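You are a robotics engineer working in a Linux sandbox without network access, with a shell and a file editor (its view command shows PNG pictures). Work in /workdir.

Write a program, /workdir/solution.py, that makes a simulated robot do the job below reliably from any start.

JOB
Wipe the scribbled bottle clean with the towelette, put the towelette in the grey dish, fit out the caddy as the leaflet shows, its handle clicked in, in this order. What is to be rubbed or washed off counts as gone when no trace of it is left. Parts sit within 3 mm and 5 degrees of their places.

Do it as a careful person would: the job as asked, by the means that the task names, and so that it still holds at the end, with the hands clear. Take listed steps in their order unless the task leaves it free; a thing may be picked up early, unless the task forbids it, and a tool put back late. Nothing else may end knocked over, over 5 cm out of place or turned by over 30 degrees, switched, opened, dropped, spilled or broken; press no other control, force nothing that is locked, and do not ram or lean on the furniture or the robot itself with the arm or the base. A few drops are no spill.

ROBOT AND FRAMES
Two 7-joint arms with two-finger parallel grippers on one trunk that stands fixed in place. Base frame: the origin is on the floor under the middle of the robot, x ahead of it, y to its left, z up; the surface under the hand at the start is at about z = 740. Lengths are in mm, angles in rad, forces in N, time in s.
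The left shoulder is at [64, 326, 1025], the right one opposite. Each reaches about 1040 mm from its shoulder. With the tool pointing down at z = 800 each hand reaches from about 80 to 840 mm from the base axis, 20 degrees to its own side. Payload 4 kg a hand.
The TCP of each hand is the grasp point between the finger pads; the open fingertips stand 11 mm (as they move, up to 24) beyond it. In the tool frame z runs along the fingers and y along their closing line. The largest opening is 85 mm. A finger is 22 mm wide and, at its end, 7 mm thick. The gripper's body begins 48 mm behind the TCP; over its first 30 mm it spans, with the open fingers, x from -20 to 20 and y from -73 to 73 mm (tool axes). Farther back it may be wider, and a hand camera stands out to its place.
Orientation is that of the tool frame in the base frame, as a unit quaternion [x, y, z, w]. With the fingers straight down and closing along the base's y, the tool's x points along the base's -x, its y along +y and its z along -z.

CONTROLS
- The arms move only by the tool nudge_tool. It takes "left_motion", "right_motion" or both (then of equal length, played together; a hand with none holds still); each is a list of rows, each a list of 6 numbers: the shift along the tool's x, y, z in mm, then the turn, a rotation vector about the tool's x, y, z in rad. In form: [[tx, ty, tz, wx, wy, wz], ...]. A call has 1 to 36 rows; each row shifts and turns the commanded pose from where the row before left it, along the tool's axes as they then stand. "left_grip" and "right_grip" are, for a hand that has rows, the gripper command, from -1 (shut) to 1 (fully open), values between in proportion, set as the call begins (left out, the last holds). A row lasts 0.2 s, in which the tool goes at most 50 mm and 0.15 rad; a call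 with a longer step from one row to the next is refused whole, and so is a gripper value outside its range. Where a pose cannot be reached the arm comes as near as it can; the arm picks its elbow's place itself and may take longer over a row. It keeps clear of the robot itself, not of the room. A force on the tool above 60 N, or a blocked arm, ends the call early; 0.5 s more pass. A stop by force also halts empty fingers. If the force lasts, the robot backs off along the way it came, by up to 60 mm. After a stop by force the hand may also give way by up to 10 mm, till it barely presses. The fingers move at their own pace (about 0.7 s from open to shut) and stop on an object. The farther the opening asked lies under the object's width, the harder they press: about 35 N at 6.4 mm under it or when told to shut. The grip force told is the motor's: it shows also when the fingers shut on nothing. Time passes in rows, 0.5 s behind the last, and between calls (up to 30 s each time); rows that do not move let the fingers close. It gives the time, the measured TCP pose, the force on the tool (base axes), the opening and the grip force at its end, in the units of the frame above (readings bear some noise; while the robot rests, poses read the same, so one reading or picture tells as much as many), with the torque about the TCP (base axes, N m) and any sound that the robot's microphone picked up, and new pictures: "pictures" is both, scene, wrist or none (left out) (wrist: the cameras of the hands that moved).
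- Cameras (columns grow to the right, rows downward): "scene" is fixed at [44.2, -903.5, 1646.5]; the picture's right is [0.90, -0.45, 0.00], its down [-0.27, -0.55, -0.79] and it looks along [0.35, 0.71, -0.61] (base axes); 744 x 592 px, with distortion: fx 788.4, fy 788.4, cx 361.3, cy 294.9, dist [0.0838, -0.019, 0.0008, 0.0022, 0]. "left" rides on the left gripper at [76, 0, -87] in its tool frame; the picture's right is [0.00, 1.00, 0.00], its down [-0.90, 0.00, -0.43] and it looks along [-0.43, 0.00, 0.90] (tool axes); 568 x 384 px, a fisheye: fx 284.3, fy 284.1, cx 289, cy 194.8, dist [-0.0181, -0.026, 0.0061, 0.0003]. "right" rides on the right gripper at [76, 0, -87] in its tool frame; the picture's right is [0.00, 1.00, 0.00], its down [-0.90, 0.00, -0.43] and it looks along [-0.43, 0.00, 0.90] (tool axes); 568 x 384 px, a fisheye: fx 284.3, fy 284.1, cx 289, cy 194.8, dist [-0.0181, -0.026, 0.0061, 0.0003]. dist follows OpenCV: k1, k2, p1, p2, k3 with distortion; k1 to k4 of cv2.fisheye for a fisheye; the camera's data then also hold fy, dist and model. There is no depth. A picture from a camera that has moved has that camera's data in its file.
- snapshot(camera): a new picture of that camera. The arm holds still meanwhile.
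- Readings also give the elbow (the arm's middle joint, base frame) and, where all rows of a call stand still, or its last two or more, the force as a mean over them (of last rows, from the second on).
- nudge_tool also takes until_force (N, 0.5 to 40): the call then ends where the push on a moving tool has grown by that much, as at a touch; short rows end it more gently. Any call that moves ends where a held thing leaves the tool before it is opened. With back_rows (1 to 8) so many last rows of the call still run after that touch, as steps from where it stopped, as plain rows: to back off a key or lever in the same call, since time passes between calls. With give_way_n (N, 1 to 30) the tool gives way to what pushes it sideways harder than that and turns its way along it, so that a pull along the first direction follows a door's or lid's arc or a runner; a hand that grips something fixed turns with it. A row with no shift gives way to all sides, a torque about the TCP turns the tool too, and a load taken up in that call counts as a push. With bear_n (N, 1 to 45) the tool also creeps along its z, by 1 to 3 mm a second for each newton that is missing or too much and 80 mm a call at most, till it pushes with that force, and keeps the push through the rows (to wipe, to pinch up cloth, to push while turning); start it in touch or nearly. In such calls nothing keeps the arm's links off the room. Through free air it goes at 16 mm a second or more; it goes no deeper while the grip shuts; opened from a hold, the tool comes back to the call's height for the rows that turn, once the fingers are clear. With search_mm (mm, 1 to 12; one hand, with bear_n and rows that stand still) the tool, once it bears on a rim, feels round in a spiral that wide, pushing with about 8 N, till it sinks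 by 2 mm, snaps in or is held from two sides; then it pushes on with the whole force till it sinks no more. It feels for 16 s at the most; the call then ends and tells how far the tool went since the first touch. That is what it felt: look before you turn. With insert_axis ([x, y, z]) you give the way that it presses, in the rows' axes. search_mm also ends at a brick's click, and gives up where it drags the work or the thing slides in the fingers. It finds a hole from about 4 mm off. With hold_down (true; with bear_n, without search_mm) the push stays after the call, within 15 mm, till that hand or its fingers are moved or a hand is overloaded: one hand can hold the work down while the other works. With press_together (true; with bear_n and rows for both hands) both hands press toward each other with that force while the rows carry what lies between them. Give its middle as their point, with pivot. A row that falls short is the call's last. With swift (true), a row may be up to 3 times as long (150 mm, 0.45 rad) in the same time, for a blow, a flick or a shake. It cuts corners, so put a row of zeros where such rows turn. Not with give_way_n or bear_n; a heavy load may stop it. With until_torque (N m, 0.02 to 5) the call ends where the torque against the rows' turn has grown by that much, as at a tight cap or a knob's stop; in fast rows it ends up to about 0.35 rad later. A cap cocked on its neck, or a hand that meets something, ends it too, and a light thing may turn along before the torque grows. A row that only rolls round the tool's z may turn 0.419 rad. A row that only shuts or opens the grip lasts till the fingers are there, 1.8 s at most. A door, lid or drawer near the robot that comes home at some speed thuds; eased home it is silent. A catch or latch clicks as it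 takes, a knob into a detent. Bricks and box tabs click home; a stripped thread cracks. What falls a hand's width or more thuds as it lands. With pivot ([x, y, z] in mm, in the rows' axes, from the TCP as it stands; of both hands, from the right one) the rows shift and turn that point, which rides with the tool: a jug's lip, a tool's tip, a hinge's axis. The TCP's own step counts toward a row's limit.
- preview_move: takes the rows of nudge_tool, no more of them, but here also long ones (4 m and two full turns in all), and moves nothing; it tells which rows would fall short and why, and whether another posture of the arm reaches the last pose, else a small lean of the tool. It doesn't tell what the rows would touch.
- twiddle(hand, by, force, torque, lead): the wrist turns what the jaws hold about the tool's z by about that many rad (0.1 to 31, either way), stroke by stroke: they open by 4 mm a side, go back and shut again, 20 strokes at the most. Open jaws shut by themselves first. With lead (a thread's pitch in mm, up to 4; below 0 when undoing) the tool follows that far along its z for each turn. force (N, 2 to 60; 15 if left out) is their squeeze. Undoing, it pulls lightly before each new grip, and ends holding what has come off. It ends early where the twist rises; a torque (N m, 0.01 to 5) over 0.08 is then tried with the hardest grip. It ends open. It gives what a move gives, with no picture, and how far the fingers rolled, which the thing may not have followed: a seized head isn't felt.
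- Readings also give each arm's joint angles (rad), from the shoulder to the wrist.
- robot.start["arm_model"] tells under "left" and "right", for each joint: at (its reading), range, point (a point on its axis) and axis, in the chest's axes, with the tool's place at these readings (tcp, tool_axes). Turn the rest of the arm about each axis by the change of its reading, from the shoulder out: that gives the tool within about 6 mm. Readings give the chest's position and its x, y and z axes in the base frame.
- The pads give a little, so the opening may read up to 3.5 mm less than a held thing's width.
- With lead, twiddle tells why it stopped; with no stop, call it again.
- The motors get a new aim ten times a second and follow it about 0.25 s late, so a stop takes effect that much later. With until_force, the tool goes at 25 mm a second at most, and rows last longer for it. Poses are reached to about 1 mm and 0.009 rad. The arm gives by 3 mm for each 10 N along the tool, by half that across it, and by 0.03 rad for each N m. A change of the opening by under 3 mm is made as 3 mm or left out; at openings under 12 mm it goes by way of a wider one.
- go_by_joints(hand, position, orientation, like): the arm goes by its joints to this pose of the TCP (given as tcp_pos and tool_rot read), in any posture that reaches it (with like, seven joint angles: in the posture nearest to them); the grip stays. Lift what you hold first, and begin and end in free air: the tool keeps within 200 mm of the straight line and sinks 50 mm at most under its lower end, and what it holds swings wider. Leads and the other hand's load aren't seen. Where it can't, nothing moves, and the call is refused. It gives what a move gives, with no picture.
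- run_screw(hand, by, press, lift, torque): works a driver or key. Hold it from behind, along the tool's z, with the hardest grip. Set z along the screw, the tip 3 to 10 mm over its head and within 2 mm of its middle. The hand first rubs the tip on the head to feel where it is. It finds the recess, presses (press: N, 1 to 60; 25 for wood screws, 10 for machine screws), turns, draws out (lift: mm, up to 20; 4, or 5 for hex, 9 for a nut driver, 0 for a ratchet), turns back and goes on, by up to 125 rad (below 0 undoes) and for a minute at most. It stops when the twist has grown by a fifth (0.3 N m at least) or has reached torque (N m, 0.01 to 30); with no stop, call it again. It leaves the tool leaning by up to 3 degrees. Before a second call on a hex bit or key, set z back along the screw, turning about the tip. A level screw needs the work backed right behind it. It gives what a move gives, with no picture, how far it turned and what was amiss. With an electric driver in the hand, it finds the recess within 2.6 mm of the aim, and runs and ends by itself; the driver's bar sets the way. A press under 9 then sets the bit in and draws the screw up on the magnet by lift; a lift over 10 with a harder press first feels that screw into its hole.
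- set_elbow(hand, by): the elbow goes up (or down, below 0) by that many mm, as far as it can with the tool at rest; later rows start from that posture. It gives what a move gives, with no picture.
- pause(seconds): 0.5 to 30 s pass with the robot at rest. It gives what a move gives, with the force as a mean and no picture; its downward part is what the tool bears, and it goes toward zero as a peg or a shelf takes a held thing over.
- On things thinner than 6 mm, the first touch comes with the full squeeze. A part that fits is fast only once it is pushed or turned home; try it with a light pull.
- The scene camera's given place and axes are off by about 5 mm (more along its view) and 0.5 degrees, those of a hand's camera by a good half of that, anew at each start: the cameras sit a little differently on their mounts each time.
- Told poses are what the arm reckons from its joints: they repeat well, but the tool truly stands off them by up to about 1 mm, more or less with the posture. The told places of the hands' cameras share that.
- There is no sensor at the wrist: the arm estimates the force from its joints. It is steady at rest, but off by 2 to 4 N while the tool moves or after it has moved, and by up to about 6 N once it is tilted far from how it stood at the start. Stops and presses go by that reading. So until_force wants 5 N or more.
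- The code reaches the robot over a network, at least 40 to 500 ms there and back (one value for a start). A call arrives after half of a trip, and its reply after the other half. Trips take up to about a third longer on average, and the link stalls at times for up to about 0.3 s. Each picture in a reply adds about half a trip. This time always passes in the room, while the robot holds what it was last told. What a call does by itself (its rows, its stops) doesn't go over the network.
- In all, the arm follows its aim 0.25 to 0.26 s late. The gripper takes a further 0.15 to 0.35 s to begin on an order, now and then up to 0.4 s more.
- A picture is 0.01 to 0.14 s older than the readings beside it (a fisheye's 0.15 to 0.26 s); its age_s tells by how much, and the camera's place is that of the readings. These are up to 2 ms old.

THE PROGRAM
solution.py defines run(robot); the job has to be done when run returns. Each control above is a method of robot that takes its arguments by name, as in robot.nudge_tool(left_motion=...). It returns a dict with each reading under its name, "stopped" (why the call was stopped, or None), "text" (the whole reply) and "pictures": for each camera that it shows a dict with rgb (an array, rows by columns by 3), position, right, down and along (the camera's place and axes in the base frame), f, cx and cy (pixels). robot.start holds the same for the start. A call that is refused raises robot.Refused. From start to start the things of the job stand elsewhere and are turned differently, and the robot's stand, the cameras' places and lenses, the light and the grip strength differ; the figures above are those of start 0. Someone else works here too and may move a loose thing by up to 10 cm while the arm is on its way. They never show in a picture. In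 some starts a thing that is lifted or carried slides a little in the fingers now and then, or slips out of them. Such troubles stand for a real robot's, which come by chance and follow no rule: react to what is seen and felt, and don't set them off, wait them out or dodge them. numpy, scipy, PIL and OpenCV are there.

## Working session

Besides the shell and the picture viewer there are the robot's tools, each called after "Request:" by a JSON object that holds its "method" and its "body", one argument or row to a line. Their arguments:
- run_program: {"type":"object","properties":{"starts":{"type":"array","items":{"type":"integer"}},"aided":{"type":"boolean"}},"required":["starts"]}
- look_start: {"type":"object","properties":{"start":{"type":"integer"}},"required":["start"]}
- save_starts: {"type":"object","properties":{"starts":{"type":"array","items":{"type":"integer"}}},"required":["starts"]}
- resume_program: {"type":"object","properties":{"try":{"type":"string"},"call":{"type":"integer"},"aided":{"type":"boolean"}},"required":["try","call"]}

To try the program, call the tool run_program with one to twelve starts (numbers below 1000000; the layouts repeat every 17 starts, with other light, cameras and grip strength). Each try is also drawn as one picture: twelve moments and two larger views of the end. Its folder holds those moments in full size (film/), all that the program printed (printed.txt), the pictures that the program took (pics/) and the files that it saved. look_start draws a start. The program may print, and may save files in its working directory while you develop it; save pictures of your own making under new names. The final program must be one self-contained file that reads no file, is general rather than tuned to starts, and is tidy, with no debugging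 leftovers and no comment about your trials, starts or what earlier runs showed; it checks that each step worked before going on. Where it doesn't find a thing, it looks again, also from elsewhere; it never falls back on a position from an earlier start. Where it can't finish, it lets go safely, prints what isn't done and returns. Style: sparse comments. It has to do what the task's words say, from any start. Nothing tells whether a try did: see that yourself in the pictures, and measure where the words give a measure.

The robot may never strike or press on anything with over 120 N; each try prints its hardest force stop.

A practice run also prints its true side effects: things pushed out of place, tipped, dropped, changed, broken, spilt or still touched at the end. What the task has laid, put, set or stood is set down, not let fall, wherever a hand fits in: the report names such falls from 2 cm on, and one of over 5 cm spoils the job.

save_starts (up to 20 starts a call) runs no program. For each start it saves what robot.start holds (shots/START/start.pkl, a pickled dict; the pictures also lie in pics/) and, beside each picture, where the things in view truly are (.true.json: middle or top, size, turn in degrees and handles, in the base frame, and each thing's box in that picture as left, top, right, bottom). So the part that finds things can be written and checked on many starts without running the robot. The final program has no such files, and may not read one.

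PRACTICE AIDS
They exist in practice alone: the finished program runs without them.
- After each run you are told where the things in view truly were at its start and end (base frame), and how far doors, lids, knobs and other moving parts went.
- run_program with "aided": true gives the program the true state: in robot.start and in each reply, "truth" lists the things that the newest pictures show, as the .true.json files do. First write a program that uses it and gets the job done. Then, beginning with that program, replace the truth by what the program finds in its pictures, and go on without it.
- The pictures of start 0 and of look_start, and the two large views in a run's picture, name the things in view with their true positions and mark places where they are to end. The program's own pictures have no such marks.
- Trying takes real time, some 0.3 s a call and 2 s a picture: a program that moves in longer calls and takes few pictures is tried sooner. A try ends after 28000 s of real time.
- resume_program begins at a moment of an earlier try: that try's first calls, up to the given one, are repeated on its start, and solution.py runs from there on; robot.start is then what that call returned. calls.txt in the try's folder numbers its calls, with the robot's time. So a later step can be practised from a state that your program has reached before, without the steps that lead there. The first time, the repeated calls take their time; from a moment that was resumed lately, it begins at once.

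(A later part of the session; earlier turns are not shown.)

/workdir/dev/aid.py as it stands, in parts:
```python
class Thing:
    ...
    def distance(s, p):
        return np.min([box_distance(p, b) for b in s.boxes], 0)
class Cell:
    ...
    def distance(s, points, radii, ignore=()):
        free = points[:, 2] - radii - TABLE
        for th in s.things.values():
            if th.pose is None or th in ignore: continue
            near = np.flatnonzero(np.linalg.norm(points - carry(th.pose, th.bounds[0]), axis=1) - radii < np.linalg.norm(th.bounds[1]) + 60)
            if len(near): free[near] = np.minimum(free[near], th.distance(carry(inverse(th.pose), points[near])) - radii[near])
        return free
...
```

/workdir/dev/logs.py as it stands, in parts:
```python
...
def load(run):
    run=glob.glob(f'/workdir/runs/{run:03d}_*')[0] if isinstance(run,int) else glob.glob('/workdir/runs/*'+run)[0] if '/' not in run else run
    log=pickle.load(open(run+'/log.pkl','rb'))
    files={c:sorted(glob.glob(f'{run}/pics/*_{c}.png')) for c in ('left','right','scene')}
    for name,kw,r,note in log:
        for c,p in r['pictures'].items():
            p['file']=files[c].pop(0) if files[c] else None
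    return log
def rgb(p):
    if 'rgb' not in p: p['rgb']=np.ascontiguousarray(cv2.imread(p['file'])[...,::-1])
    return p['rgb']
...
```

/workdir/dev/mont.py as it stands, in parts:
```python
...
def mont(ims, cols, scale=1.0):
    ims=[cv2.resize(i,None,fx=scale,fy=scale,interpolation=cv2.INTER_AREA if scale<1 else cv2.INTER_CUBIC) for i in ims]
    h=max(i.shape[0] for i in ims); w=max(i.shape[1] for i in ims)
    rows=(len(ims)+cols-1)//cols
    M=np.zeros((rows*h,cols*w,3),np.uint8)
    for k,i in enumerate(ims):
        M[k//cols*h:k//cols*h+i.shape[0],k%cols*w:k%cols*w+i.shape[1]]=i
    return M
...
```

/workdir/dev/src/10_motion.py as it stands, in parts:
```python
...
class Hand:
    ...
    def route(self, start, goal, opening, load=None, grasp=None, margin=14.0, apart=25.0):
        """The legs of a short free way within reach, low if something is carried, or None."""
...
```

Request:
{"method": "run_program", "body": {
  "starts": [17,18,19,20,21,25,26,27,28,29,30,31],
  "aided": true
}}

```text
start 17: the program ran to its end; ended at 52 s after 20 calls; force stops 0; side effects: none; picture: runs/011_start17/film.png
truly, at the start (base frame, mm): towelette middle [353.0, 119.0, 745.0], its own corners [[294.0, 192.0, 740.0], [287.0, 63.0, 741.0], [411.0, 51.0, 742.0], [419.0, 187.0, 740.0]], 92% lying open; scribbled bottle middle [676.0, 154.0, 806.0], turned -114.0 degrees; grey dish top [363.0, 390.0, 743.0], turned -90.0 degrees; toiletry caddy middle [552.0, 113.0, 775.0], turned -87.0 degrees; long divider middle [600.0, 414.0, 783.0], turned -82.0 degrees; short divider middle [521.0, 402.0, 783.0], turned -82.0 degrees; short divider middle [561.0, 408.0, 783.0], turned -82.0 degrees; bath foam bottle middle [361.0, -162.0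, 803.0], turned 156.0 degrees; hair oil bottle middle [583.0, -137.0, 804.0], turned 59.0 degrees; talc shaker middle [360.0, 5.0, 797.0], turned 10.0 degrees; hand cream tube middle [515.0, -319.0, 800.0], turned 124.0 degrees; deodorant stick middle [333.0, -277.0, 796.0], turned 79.0 degrees; carrying handle middle [640.0, 419.0, 815.0], turned -82.0 degrees; grey dish middle [363.0, 390.0, 751.0], turned -90.0 degrees; divider stand middle [580.0, 411.0, 752.0], turned -82.0 degrees
truly, at the end (base frame, mm): towelette middle [353.0, 119.0, 745.0], its own corners [[294.0, 192.0, 740.0], [287.0, 63.0, 741.0], [411.0, 51.0, 742.0], [419.0, 187.0, 740.0]], 92% lying open; scribbled bottle middle [676.0, 154.0, 806.0], turned -114.0 degrees; grey dish top [363.0, 390.0, 743.0], turned -90.0 degrees; toiletry caddy middle [552.0, 113.0, 775.0], turned -87.0 degrees; long divider middle [600.0, 414.0, 783.0], turned -82.0 degrees; short divider middle [521.0, 402.0, 783.0], turned -82.0 degrees; short divider middle [561.0, 408.0, 783.0], turned -82.0 degrees; bath foam bottle middle [361.0, -162.0, 803.0], turned 156.0 degrees; hair oil bottle middle [583.0, -137.0, 804.0], turned 59.0 degrees; talc shaker middle [360.0, 5.0, 797.0], turned 10.0 degrees; hand cream tube middle [515.0, -319.0, 800.0], turned 124.0 degrees; deodorant stick middle [333.0, -277.0, 796.0], turned 79.0 degrees; carrying handle middle [640.0, 419.0, 815.0], turned -82.0 degrees; grey dish middle [363.0, 390.0, 751.0], turned -90.0 degrees; orange miniature middle [537.0, -620.0, 779.0], turned -90.0 degrees; divider stand middle [580.0, 411.0, 752.0], turned -82.0 degrees
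real 76 cpu 1

start 18: the program ran to its end; ended at 53 s after 20 calls; force stops 0; side effects: none; picture: runs/011_start18/film.png
truly, at the start (base frame, mm): towelette middle [453.0, -31.0, 745.0], its own corners [[394.0, 42.0, 740.0], [387.0, -87.0, 741.0], [511.0, -99.0, 742.0], [519.0, 37.0, 740.0]], 92% lying open; scribbled bottle middle [683.0, -266.0, 806.0], turned -81.0 degrees; grey dish top [463.0, 240.0, 743.0], turned -90.0 degrees; toiletry caddy middle [632.0, -86.0, 775.0], turned 92.0 degrees; long divider middle [729.0, 291.0, 783.0], turned -87.0 degrees; short divider middle [649.0, 288.0, 783.0], turned -87.0 degrees; short divider middle [689.0, 289.0, 783.0], turned -87.0 degrees; bath foam bottle middle [481.0, -308.0, 803.0], turned 176.0 degrees; hair oil bottle middle [529.0, -436.0, 804.0], turned -5.0 degrees; talc shaker middle [568.0, -288.0, 797.0], turned -157.0 degrees; hand cream tube middle [755.0, -272.0, 800.0], turned -102.0 degrees; deodorant stick middle [598.0, -412.0, 796.0], turned -81.0 degrees; carrying handle middle [769.0, 293.0, 815.0], turned -87.0 degrees; grey dish middle [463.0, 240.0, 751.0], turned -90.0 degrees
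truly, at the end (base frame, mm): towelette middle [453.0, -31.0, 745.0], its own corners [[394.0, 42.0, 740.0], [387.0, -87.0, 741.0], [511.0, -99.0, 742.0], [519.0, 37.0, 740.0]], 92% lying open; scribbled bottle middle [683.0, -266.0, 806.0], turned -81.0 degrees; grey dish top [463.0, 240.0, 743.0], turned -90.0 degrees; toiletry caddy middle [632.0, -86.0, 775.0], turned 92.0 degrees; long divider middle [729.0, 291.0, 783.0], turned -87.0 degrees; short divider middle [649.0, 288.0, 783.0], turned -87.0 degrees; short divider middle [689.0, 289.0, 783.0], turned -87.0 degrees; bath foam bottle middle [481.0, -308.0, 803.0], turned 176.0 degrees; hair oil bottle middle [529.0, -436.0, 804.0], turned -5.0 degrees; talc shaker middle [568.0, -288.0, 797.0], turned -157.0 degrees; hand cream tube middle [755.0, -272.0, 800.0], turned -102.0 degrees; deodorant stick middle [598.0, -412.0, 796.0], turned -81.0 degrees; carrying handle middle [769.0, 293.0, 815.0], turned -87.0 degrees; rack post middle [568.0, 632.0, 795.0], turned 90.0 degrees; corner cap middle [510.0, 632.0, 764.0], turned 90.0 degrees; rack post middle [626.0, 632.0, 795.0], turned 90.0 degrees
real 79 cpu 1

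start 19: the program ran to its end; ended at 49 s after 20 calls; force stops 0; side effects: none; picture: runs/011_start19/film.png
truly, at the start (base frame, mm): towelette middle [503.0, 119.0, 745.0], its own corners [[444.0, 192.0, 740.0], [437.0, 63.0, 741.0], [561.0, 51.0, 742.0], [569.0, 187.0, 740.0]], 92% lying open; scribbled bottle middle [451.0, -115.0, 806.0], turned -25.0 degrees; grey dish top [513.0, 390.0, 743.0], turned -90.0 degrees; toiletry caddy middle [661.0, 92.0, 775.0], turned -84.0 degrees; long divider middle [735.0, 440.0, 783.0], turned -81.0 degrees; short divider middle [656.0, 427.0, 783.0], turned -81.0 degrees; short divider middle [695.0, 434.0, 783.0], turned -81.0 degrees; bath foam bottle middle [608.0, -145.0, 803.0], turned -140.0 degrees; hair oil bottle middle [476.0, -14.0, 804.0], turned -84.0 degrees; talc shaker middle [751.0, -164.0, 797.0], turned -62.0 degrees; hand cream tube middle [716.0, -89.0, 800.0], turned 22.0 degrees; deodorant stick middle [605.0, -340.0, 796.0], turned -56.0 degrees; carrying handle middle [774.0, 447.0, 815.0], turned -81.0 degrees; grey dish middle [513.0, 390.0, 751.0], turned -90.0 degrees
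truly, at the end (base frame, mm): towelette middle [503.0, 119.0, 745.0], its own corners [[444.0, 192.0, 740.0], [437.0, 63.0, 741.0], [561.0, 51.0, 742.0], [569.0, 187.0, 740.0]], 92% lying open; scribbled bottle middle [451.0, -115.0, 806.0], turned -25.0 degrees; grey dish top [513.0, 390.0, 743.0], turned -90.0 degrees; toiletry caddy middle [661.0, 92.0, 775.0], turned -84.0 degrees; long divider middle [735.0, 440.0, 783.0], turned -81.0 degrees; short divider middle [656.0, 427.0, 783.0], turned -81.0 degrees; short divider middle [695.0, 434.0, 783.0], turned -81.0 degrees; bath foam bottle middle [608.0, -145.0, 803.0], turned -140.0 degrees; hair oil bottle middle [476.0, -14.0, 804.0], turned -84.0 degrees; talc shaker middle [751.0, -164.0, 797.0], turned -62.0 degrees; hand cream tube middle [716.0, -89.0, 800.0], turned 22.0 degrees; deodorant stick middle [605.0, -340.0, 796.0], turned -56.0 degrees; carrying handle middle [774.0, 447.0, 815.0], turned -81.0 degrees; grey dish middle [513.0, 390.0, 751.0], turned -90.0 degrees; soap saucer middle [546.0, -630.0, 751.0], turned -86.0 degrees; guest soap middle [478.0, -715.0, 753.0], turned -98.0 degrees
real 65 cpu 1

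start 20: the program ran to its end; ended at 60 s after 20 calls; force stops 0; side effects: none; picture: runs/011_start20/film.png
truly, at the start (base frame, mm): towelette middle [403.0, 119.0, 745.0], its own corners [[344.0, 192.0, 740.0], [337.0, 63.0, 741.0], [461.0, 51.0, 742.0], [469.0, 187.0, 740.0]], 92% lying open; scribbled bottle middle [406.0, -214.0, 806.0], turned 111.0 degrees; grey dish top [413.0, 390.0, 743.0], turned -90.0 degrees; toiletry caddy middle [579.0, 87.0, 775.0], turned 91.0 degrees; long divider middle [677.0, 415.0, 783.0], turned -101.0 degrees; short divider middle [599.0, 430.0, 783.0], turned -101.0 degrees; short divider middle [638.0, 423.0, 783.0], turned -101.0 degrees; bath foam bottle middle [714.0, -71.0, 803.0], turned 42.0 degrees; hair oil bottle middle [406.0, -61.0, 804.0], turned -62.0 degrees; talc shaker middle [676.0, -181.0, 797.0], turned 7.0 degrees; hand cream tube middle [592.0, -156.0, 800.0], turned -85.0 degrees; deodorant stick middle [532.0, -89.0, 796.0], turned 13.0 degrees; carrying handle middle [717.0, 408.0, 815.0], turned -101.0 degrees; grey dish middle [413.0, 390.0, 751.0], turned -90.0 degrees; divider stand middle [658.0, 419.0, 752.0], turned -101.0 degrees
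truly, at the end (base frame, mm): towelette middle [403.0, 119.0, 745.0], its own corners [[344.0, 192.0, 740.0], [337.0, 63.0, 741.0], [461.0, 51.0, 742.0], [469.0, 187.0, 740.0]], 92% lying open; scribbled bottle middle [406.0, -214.0, 806.0], turned 111.0 degrees; grey dish top [413.0, 390.0, 743.0], turned -90.0 degrees; toiletry caddy middle [579.0, 87.0, 775.0], turned 91.0 degrees; long divider middle [677.0, 415.0, 783.0], turned -101.0 degrees; short divider middle [599.0, 430.0, 783.0], turned -101.0 degrees; short divider middle [638.0, 423.0, 783.0], turned -101.0 degrees; bath foam bottle middle [714.0, -71.0, 803.0], turned 42.0 degrees; hair oil bottle middle [406.0, -61.0, 804.0], turned -62.0 degrees; talc shaker middle [676.0, -181.0, 797.0], turned 7.0 degrees; hand cream tube middle [592.0, -156.0, 800.0], turned -85.0 degrees; deodorant stick middle [532.0, -89.0, 796.0], turned 13.0 degrees; carrying handle middle [717.0, 408.0, 815.0], turned -101.0 degrees; grey dish middle [413.0, 390.0, 751.0], turned -90.0 degrees; soap saucer middle [446.0, -630.0, 751.0], turned -86.0 degrees; orange miniature middle [587.0, -620.0, 779.0], turned -90.0 degrees
real 84 cpu 1

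start 21: the program ran to its end; ended at 58 s after 20 calls; force stops 0; side effects: none; picture: runs/011_start21/film.png
truly, at the start (base frame, mm): towelette middle [503.0, 69.0, 745.0], its own corners [[444.0, 142.0, 740.0], [437.0, 13.0, 741.0], [561.0, 1.0, 742.0], [569.0, 137.0, 740.0]], 92% lying open; scribbled bottle middle [581.0, -408.0, 806.0], turned 141.0 degrees; grey dish top [513.0, 340.0, 743.0], turned -90.0 degrees; toiletry caddy middle [587.0, -141.0, 775.0], turned -173.0 degrees; long divider middle [770.0, 391.0, 783.0], turned -73.0 degrees; short divider middle [693.0, 367.0, 783.0], turned -73.0 degrees; short divider middle [732.0, 379.0, 783.0], turned -73.0 degrees; bath foam bottle middle [470.0, -327.0, 803.0], turned -7.0 degrees; hair oil bottle middle [691.0, 47.0, 804.0], turned -99.0 degrees; talc shaker middle [759.0, 142.0, 797.0], turned -92.0 degrees; hand cream tube middle [833.0, 73.0, 800.0], turned -38.0 degrees; deodorant stick middle [546.0, -281.0, 796.0], turned 14.0 degrees; carrying handle middle [808.0, 403.0, 815.0], turned -73.0 degrees; grey dish middle [513.0, 340.0, 751.0], turned -90.0 degrees; divider stand middle [751.0, 385.0, 752.0], turned -73.0 degrees
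truly, at the end (base frame, mm): towelette middle [503.0, 69.0, 745.0], its own corners [[444.0, 142.0, 740.0], [437.0, 13.0, 741.0], [561.0, 1.0, 742.0], [569.0, 137.0, 740.0]], 92% lying open; scribbled bottle middle [581.0, -408.0, 806.0], turned 141.0 degrees; grey dish top [513.0, 340.0, 743.0], turned -90.0 degrees; toiletry caddy middle [587.0, -141.0, 775.0], turned -173.0 degrees; long divider middle [770.0, 391.0, 783.0], turned -73.0 degrees; short divider middle [693.0, 367.0, 783.0], turned -73.0 degrees; short divider middle [732.0, 379.0, 783.0], turned -73.0 degrees; bath foam bottle middle [470.0, -327.0, 803.0], turned -7.0 degrees; hair oil bottle middle [691.0, 47.0, 804.0], turned -99.0 degrees; talc shaker middle [759.0, 142.0, 797.0], turned -92.0 degrees; hand cream tube middle [833.0, 73.0, 800.0], turned -38.0 degrees; deodorant stick middle [546.0, -281.0, 796.0], turned 14.0 degrees; carrying handle middle [808.0, 403.0, 815.0], turned -73.0 degrees; grey dish middle [513.0, 340.0, 751.0], turned -90.0 degrees; soap saucer middle [546.0, -680.0, 751.0], turned -86.0 degrees; corner cap middle [560.0, 732.0, 764.0], turned 90.0 degrees
real 84 cpu 1

start 25: the program ran to its end; ended at 45 s after 20 calls; force stops 0; side effects: none; picture: runs/011_start25/film.png
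truly, at the start (base frame, mm): towelette middle [503.0, 169.0, 745.0], its own corners [[444.0, 242.0, 740.0], [437.0, 113.0, 741.0], [561.0, 101.0, 742.0], [569.0, 237.0, 740.0]], 92% lying open; scribbled bottle middle [549.0, -171.0, 806.0], turned -163.0 degrees; grey dish top [513.0, 440.0, 743.0], turned -90.0 degrees; toiletry caddy middle [669.0, 156.0, 775.0], turned -84.0 degrees; long divider middle [766.0, 461.0, 783.0], turned -92.0 degrees; short divider middle [686.0, 465.0, 783.0], turned -92.0 degrees; short divider middle [726.0, 463.0, 783.0], turned -92.0 degrees; bath foam bottle middle [579.0, -97.0, 803.0], turned -13.0 degrees; hair oil bottle middle [518.0, -305.0, 804.0], turned 166.0 degrees; talc shaker middle [766.0, -33.0, 797.0], turned -46.0 degrees; hand cream tube middle [678.0, -74.0, 800.0], turned 153.0 degrees; deodorant stick middle [696.0, -253.0, 796.0], turned 71.0 degrees; carrying handle middle [806.0, 460.0, 815.0], turned -92.0 degrees; corner cap middle [560.0, 832.0, 764.0], turned 90.0 degrees; rack post middle [618.0, 832.0, 795.0], turned 90.0 degrees; corner cap middle [560.0, 936.0, 764.0], turned 90.0 degrees
truly, at the end (base frame, mm): towelette middle [503.0, 169.0, 745.0], its own corners [[444.0, 242.0, 740.0], [437.0, 113.0, 741.0], [561.0, 101.0, 742.0], [569.0, 237.0, 740.0]], 92% lying open; scribbled bottle middle [549.0, -171.0, 806.0], turned -163.0 degrees; grey dish top [513.0, 440.0, 743.0], turned -90.0 degrees; toiletry caddy middle [669.0, 156.0, 775.0], turned -84.0 degrees; long divider middle [766.0, 461.0, 783.0], turned -92.0 degrees; short divider middle [686.0, 465.0, 783.0], turned -92.0 degrees; short divider middle [726.0, 463.0, 783.0], turned -92.0 degrees; bath foam bottle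 middle [579.0, -97.0, 803.0], turned -13.0 degrees; hair oil bottle middle [518.0, -305.0, 804.0], turned 166.0 degrees; talc shaker middle [766.0, -33.0, 797.0], turned -46.0 degrees; hand cream tube middle [678.0, -74.0, 800.0], turned 153.0 degrees; deodorant stick middle [696.0, -253.0, 796.0], turned 71.0 degrees; carrying handle middle [806.0, 460.0, 815.0], turned -92.0 degrees; grey dish middle [513.0, 440.0, 751.0], turned -90.0 degrees; soap saucer middle [546.0, -580.0, 751.0], turned -86.0 degrees; guest soap middle [478.0, -665.0, 753.0], turned -98.0 degrees
real 69 cpu 1

start 26: the program ran to its end; ended at 57 s after 20 calls; force stops 0; side effects: none; picture: runs/011_start26/film.png
truly, at the start (base frame, mm): towelette middle [453.0, 69.0, 745.0], its own corners [[394.0, 142.0, 740.0], [387.0, 13.0, 741.0], [511.0, 1.0, 742.0], [519.0, 137.0, 740.0]], 92% lying open; scribbled bottle middle [675.0, -309.0, 806.0], turned 179.0 degrees; grey dish top [463.0, 340.0, 743.0], turned -90.0 degrees; toiletry caddy middle [636.0, 28.0, 775.0], turned 93.0 degrees; long divider middle [698.0, 376.0, 783.0], turned -68.0 degrees; short divider middle [624.0, 346.0, 783.0], turned -68.0 degrees; short divider middle [661.0, 361.0, 783.0], turned -68.0 degrees; bath foam bottle middle [425.0, -196.0, 803.0], turned 23.0 degrees; hair oil bottle middle [482.0, -271.0, 804.0], turned -178.0 degrees; talc shaker middle [615.0, -182.0, 797.0], turned 154.0 degrees; hand cream tube middle [752.0, -361.0, 800.0], turned -172.0 degrees; deodorant stick middle [504.0, -82.0, 796.0], turned 26.0 degrees; carrying handle middle [735.0, 392.0, 815.0], turned -68.0 degrees; grey dish middle [463.0, 340.0, 751.0], turned -90.0 degrees; divider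 stand middle [680.0, 369.0, 752.0], turned -68.0 degrees
truly, at the end (base frame, mm): towelette middle [453.0, 69.0, 745.0], its own corners [[394.0, 142.0, 740.0], [387.0, 13.0, 741.0], [511.0, 1.0, 742.0], [519.0, 137.0, 740.0]], 92% lying open; scribbled bottle middle [675.0, -309.0, 806.0], turned 179.0 degrees; grey dish top [463.0, 340.0, 743.0], turned -90.0 degrees; toiletry caddy middle [636.0, 28.0, 775.0], turned 93.0 degrees; long divider middle [698.0, 376.0, 783.0], turned -68.0 degrees; short divider middle [624.0, 346.0, 783.0], turned -68.0 degrees; short divider middle [661.0, 361.0, 783.0], turned -68.0 degrees; bath foam bottle middle [425.0, -196.0, 803.0], turned 23.0 degrees; hair oil bottle middle [482.0, -271.0, 804.0], turned -178.0 degrees; talc shaker middle [615.0, -182.0, 797.0], turned 154.0 degrees; hand cream tube middle [752.0, -361.0, 800.0], turned -172.0 degrees; deodorant stick middle [504.0, -82.0, 796.0], turned 26.0 degrees; carrying handle middle [735.0, 392.0, 815.0], turned -68.0 degrees; grey dish middle [463.0, 340.0, 751.0], turned -90.0 degrees; soap saucer middle [496.0, -680.0, 751.0], turned -86.0 degrees; rack post middle [568.0, 732.0, 795.0], turned 90.0 degrees
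real 79 cpu 1

start 27: the program ran to its end; ended at 53 s after 20 calls; force stops 0; side effects: none; picture: runs/011_start27/film.png
truly, at the start (base frame, mm): towelette middle [503.0, 19.0, 745.0], its own corners [[444.0, 92.0, 740.0], [437.0, -37.0, 741.0], [561.0, -49.0, 742.0], [569.0, 87.0, 740.0]], 92% lying open; scribbled bottle middle [511.0, -325.0, 806.0], turned -63.0 degrees; grey dish top [513.0, 290.0, 743.0], turned -90.0 degrees; toiletry caddy middle [666.0, -8.0, 775.0], turned -87.0 degrees; long divider middle [724.0, 336.0, 783.0], turned -95.0 degrees; short divider middle [645.0, 343.0, 783.0], turned -95.0 degrees; short divider middle [685.0, 339.0, 783.0], turned -95.0 degrees; bath foam bottle middle [811.0, -458.0, 803.0], turned 61.0 degrees; hair oil bottle middle [450.0, -198.0, 804.0], turned -71.0 degrees; talc shaker middle [817.0, -53.0, 797.0], turned -98.0 degrees; hand cream tube middle [782.0, -350.0, 800.0], turned 73.0 degrees; deodorant stick middle [823.0, -255.0, 796.0], turned -136.0 degrees; carrying handle middle [764.0, 332.0, 815.0], turned -95.0 degrees; grey dish middle [513.0, 290.0, 751.0], turned -90.0 degrees
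truly, at the end (base frame, mm): towelette middle [503.0, 19.0, 745.0], its own corners [[444.0, 92.0, 740.0], [437.0, -37.0, 741.0], [561.0, -49.0, 742.0], [569.0, 87.0, 740.0]], 92% lying open; scribbled bottle middle [511.0, -325.0, 806.0], turned -63.0 degrees; grey dish top [513.0, 290.0, 743.0], turned -90.0 degrees; toiletry caddy middle [666.0, -8.0, 775.0], turned -87.0 degrees; long divider middle [724.0, 336.0, 783.0], turned -95.0 degrees; short divider middle [645.0, 343.0, 783.0], turned -95.0 degrees; short divider middle [685.0, 339.0, 783.0], turned -95.0 degrees; bath foam bottle middle [811.0, -458.0, 803.0], turned 61.0 degrees; hair oil bottle middle [450.0, -198.0, 804.0], turned -71.0 degrees; talc shaker middle [817.0, -53.0, 797.0], turned -98.0 degrees; hand cream tube middle [782.0, -350.0, 800.0], turned 73.0 degrees; deodorant stick middle [823.0, -255.0, 796.0], turned -136.0 degrees; carrying handle middle [764.0, 332.0, 815.0], turned -95.0 degrees; grey dish middle [513.0, 290.0, 751.0], turned -90.0 degrees; corner cap middle [560.0, 682.0, 764.0], turned 90.0 degrees; rack post middle [618.0, 682.0, 795.0], turned 90.0 degrees
real 72 cpu 1

start 28: the program ran to its end; ended at 55 s after 20 calls; force stops 0; side effects: none; picture: runs/011_start28/film.png
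truly, at the start (base frame, mm): towelette middle [453.0, 19.0, 745.0], its own corners [[394.0, 92.0, 740.0], [387.0, -37.0, 741.0], [511.0, -49.0, 742.0], [519.0, 87.0, 740.0]], 92% lying open; scribbled bottle middle [596.0, -279.0, 806.0], turned -50.0 degrees; grey dish top [463.0, 290.0, 743.0], turned -90.0 degrees; toiletry caddy middle [641.0, -90.0, 775.0], turned -96.0 degrees; long divider middle [675.0, 311.0, 783.0], turned -99.0 degrees; short divider middle [596.0, 324.0, 783.0], turned -99.0 degrees; short divider middle [635.0, 318.0, 783.0], turned -99.0 degrees; bath foam bottle middle [542.0, -381.0, 803.0], turned 122.0 degrees; hair oil bottle middle [776.0, -59.0, 804.0], turned -54.0 degrees; talc shaker middle [797.0, -314.0, 797.0], turned 23.0 degrees; hand cream tube middle [482.0, -235.0, 800.0], turned -21.0 degrees; deodorant stick middle [816.0, -433.0, 796.0], turned 143.0 degrees; carrying handle middle [714.0, 305.0, 815.0], turned -99.0 degrees; grey dish middle [463.0, 290.0, 751.0], turned -90.0 degrees; divider stand middle [655.0, 315.0, 752.0], turned -99.0 degrees; leaflet middle [921.0, -18.0, 873.0], turned -92.0 degrees
truly, at the end (base frame, mm): towelette middle [453.0, 19.0, 745.0], its own corners [[394.0, 92.0, 740.0], [387.0, -37.0, 741.0], [511.0, -49.0, 742.0], [519.0, 87.0, 740.0]], 92% lying open; scribbled bottle middle [596.0, -279.0, 806.0], turned -50.0 degrees; grey dish top [463.0, 290.0, 743.0], turned -90.0 degrees; toiletry caddy middle [641.0, -90.0, 775.0], turned -96.0 degrees; long divider middle [675.0, 311.0, 783.0], turned -99.0 degrees; short divider middle [596.0, 324.0, 783.0], turned -99.0 degrees; short divider middle [635.0, 318.0, 783.0], turned -99.0 degrees; bath foam bottle middle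 [542.0, -381.0, 803.0], turned 122.0 degrees; hair oil bottle middle [776.0, -59.0, 804.0], turned -54.0 degrees; talc shaker middle [797.0, -314.0, 797.0], turned 23.0 degrees; hand cream tube middle [482.0, -235.0, 800.0], turned -21.0 degrees; deodorant stick middle [816.0, -433.0, 796.0], turned 143.0 degrees; carrying handle middle [714.0, 305.0, 815.0], turned -99.0 degrees; grey dish middle [463.0, 290.0, 751.0], turned -90.0 degrees; rack post middle [568.0, 682.0, 795.0], turned 90.0 degrees; corner cap middle [510.0, 682.0, 764.0], turned 90.0 degrees
real 76 cpu 1

start 29: the program ran to its end; ended at 57 s after 20 calls; force stops 0; side effects: none; picture: runs/011_start29/film.png
truly, at the start (base frame, mm): towelette middle [453.0, 119.0, 745.0], its own corners [[394.0, 192.0, 740.0], [387.0, 63.0, 741.0], [511.0, 51.0, 742.0], [519.0, 187.0, 740.0]], 92% lying open; scribbled bottle middle [451.0, -80.0, 806.0], turned 139.0 degrees; grey dish top [463.0, 390.0, 743.0], turned -90.0 degrees; toiletry caddy middle [619.0, 92.0, 775.0], turned 86.0 degrees; long divider middle [691.0, 441.0, 783.0], turned -103.0 degrees; short divider middle [613.0, 459.0, 783.0], turned -103.0 degrees; short divider middle [652.0, 450.0, 783.0], turned -103.0 degrees; bath foam bottle middle [402.0, -266.0, 803.0], turned -54.0 degrees; hair oil bottle middle [753.0, 78.0, 804.0], turned -80.0 degrees; talc shaker middle [622.0, -337.0, 797.0], turned 150.0 degrees; hand cream tube middle [607.0, -206.0, 800.0], turned 123.0 degrees; deodorant stick middle [477.0, -324.0, 796.0], turned 18.0 degrees; carrying handle middle [730.0, 432.0, 815.0], turned -103.0 degrees; grey dish middle [463.0, 390.0, 751.0], turned -90.0 degrees; divider stand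 middle [672.0, 445.0, 752.0], turned -103.0 degrees
truly, at the end (base frame, mm): towelette middle [453.0, 119.0, 745.0], its own corners [[394.0, 192.0, 740.0], [387.0, 63.0, 741.0], [511.0, 51.0, 742.0], [519.0, 187.0, 740.0]], 92% lying open; scribbled bottle middle [451.0, -80.0, 806.0], turned 139.0 degrees; grey dish top [463.0, 390.0, 743.0], turned -90.0 degrees; toiletry caddy middle [619.0, 92.0, 775.0], turned 86.0 degrees; long divider middle [691.0, 441.0, 783.0], turned -103.0 degrees; short divider middle [613.0, 459.0, 783.0], turned -103.0 degrees; short divider middle [652.0, 450.0, 783.0], turned -103.0 degrees; bath foam bottle middle [402.0, -266.0, 803.0], turned -54.0 degrees; hair oil bottle middle [753.0, 78.0, 804.0], turned -80.0 degrees; talc shaker middle [622.0, -337.0, 797.0], turned 150.0 degrees; hand cream tube middle [607.0, -206.0, 800.0], turned 123.0 degrees; deodorant stick middle [477.0, -324.0, 796.0], turned 18.0 degrees; carrying handle middle [730.0, 432.0, 815.0], turned -103.0 degrees; grey dish middle [463.0, 390.0, 751.0], turned -90.0 degrees; soap saucer middle [496.0, -630.0, 751.0], turned -86.0 degrees; orange miniature middle [637.0, -620.0, 779.0], turned -90.0 degrees
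real 82 cpu 1

start 30: the program ran to its end; ended at 53 s after 20 calls; force stops 0; side effects: none; picture: runs/011_start30/film.png
truly, at the start (base frame, mm): towelette middle [453.0, 169.0, 745.0], its own corners [[394.0, 242.0, 740.0], [387.0, 113.0, 741.0], [511.0, 101.0, 742.0], [519.0, 237.0, 740.0]], 92% lying open; scribbled bottle middle [658.0, -122.0, 806.0], turned -61.0 degrees; grey dish top [463.0, 440.0, 743.0], turned -90.0 degrees; toiletry caddy middle [625.0, 185.0, 775.0], turned -95.0 degrees; long divider middle [689.0, 496.0, 783.0], turned -78.0 degrees; short divider middle [611.0, 479.0, 783.0], turned -78.0 degrees; short divider middle [650.0, 488.0, 783.0], turned -78.0 degrees; bath foam bottle middle [572.0, -73.0, 803.0], turned -60.0 degrees; hair oil bottle middle [604.0, -251.0, 804.0], turned -140.0 degrees; talc shaker middle [680.0, -20.0, 797.0], turned 158.0 degrees; hand cream tube middle [497.0, -284.0, 800.0], turned -27.0 degrees; deodorant stick middle [459.0, -94.0, 796.0], turned 41.0 degrees; carrying handle middle [728.0, 505.0, 815.0], turned -78.0 degrees; grey dish middle [463.0, 440.0, 751.0], turned -90.0 degrees; divider stand middle [669.0, 492.0, 752.0], turned -78.0 degrees
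truly, at the end (base frame, mm): towelette middle [453.0, 169.0, 745.0], its own corners [[394.0, 242.0, 740.0], [387.0, 113.0, 741.0], [511.0, 101.0, 742.0], [519.0, 237.0, 740.0]], 92% lying open; scribbled bottle middle [658.0, -122.0, 806.0], turned -61.0 degrees; grey dish top [463.0, 440.0, 743.0], turned -90.0 degrees; toiletry caddy middle [625.0, 185.0, 775.0], turned -95.0 degrees; long divider middle [689.0, 496.0, 783.0], turned -78.0 degrees; short divider middle [611.0, 479.0, 783.0], turned -78.0 degrees; short divider middle [650.0, 488.0, 783.0], turned -78.0 degrees; bath foam bottle middle [572.0, -73.0, 803.0], turned -60.0 degrees; hair oil bottle middle [604.0, -251.0, 804.0], turned -140.0 degrees; talc shaker middle [680.0, -20.0, 797.0], turned 158.0 degrees; hand cream tube middle [497.0, -284.0, 800.0], turned -27.0 degrees; deodorant stick middle [459.0, -94.0, 796.0], turned 41.0 degrees; carrying handle middle [728.0, 505.0, 815.0], turned -78.0 degrees; grey dish middle [463.0, 440.0, 751.0], turned -90.0 degrees; soap saucer middle [496.0, -580.0, 751.0], turned -86.0 degrees; orange miniature middle [637.0, -570.0, 779.0], turned -90.0 degrees
real 72 cpu 1

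start 31: the program ran to its end; ended at 63 s after 20 calls; force stops 0; side effects: none; picture: runs/011_start31/film.png
truly, at the start (base frame, mm): towelette middle [403.0, 19.0, 745.0], its own corners [[344.0, 92.0, 740.0], [337.0, -37.0, 741.0], [461.0, -49.0, 742.0], [469.0, 87.0, 740.0]], 92% lying open; scribbled bottle middle [458.0, -294.0, 806.0], turned -157.0 degrees; grey dish top [413.0, 290.0, 743.0], turned -90.0 degrees; toiletry caddy middle [576.0, -31.0, 775.0], turned -92.0 degrees; long divider middle [677.0, 329.0, 783.0], turned -99.0 degrees; short divider middle [598.0, 341.0, 783.0], turned -99.0 degrees; short divider middle [637.0, 335.0, 783.0], turned -99.0 degrees; bath foam bottle middle [452.0, -123.0, 803.0], turned 114.0 degrees; hair oil bottle middle [721.0, 96.0, 804.0], turned -148.0 degrees; talc shaker middle [472.0, -443.0, 797.0], turned -45.0 degrees; hand cream tube middle [700.0, -321.0, 800.0], turned 176.0 degrees; deodorant stick middle [554.0, -284.0, 796.0], turned -43.0 degrees; carrying handle middle [716.0, 323.0, 815.0], turned -99.0 degrees; grey dish middle [413.0, 290.0, 751.0], turned -90.0 degrees; divider stand middle [657.0, 332.0, 752.0], turned -99.0 degrees; leaflet middle [877.0, -3.0, 873.0], turned -92.0 degrees
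truly, at the end (base frame, mm): towelette middle [403.0, 19.0, 745.0], its own corners [[344.0, 92.0, 740.0], [337.0, -37.0, 741.0], [461.0, -49.0, 742.0], [469.0, 87.0, 740.0]], 92% lying open; scribbled bottle middle [458.0, -294.0, 806.0], turned -157.0 degrees; grey dish top [413.0, 290.0, 743.0], turned -90.0 degrees; toiletry caddy middle [576.0, -31.0, 775.0], turned -92.0 degrees; long divider middle [677.0, 329.0, 783.0], turned -99.0 degrees; short divider middle [598.0, 341.0, 783.0], turned -99.0 degrees; short divider middle [637.0, 335.0, 783.0], turned -99.0 degrees; bath foam bottle middle [452.0, -123.0, 803.0], turned 114.0 degrees; hair oil bottle middle [721.0, 96.0, 804.0], turned -148.0 degrees; talc shaker middle [472.0, -443.0, 797.0], turned -45.0 degrees; hand cream tube middle [700.0, -321.0, 800.0], turned 176.0 degrees; deodorant stick middle [554.0, -284.0, 796.0], turned -43.0 degrees; carrying handle middle [716.0, 323.0, 815.0], turned -99.0 degrees; rack post middle [518.0, 682.0, 795.0], turned 90.0 degrees; grey dish middle [413.0, 290.0, 751.0], turned -90.0 degrees; corner cap middle [460.0, 682.0, 764.0], turned 90.0 degrees
real 90 cpu 1
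```

```bash
cd /workdir
python3 - <<'E'
import sys; sys.path.insert(0,'dev')
from logs import *; from mont import mont
ims=[]
for run in ('011_start21','011_start27','011_start17'):
  for i,(n,kw,r,note) in enumerate(load(run)):
    if note=='survey':
      for c,p in r['pictures'].items():
        im=rgb(p)[...,::-1].copy(); cv2.putText(im,f'{run[4:]} {i} {c}',(5,20),0,.7,(0,0,255),2); ims.append(im)
cv2.imwrite('/tmp/a.png',mont(ims,4,0.66))
E
```

```text
(no output)
```

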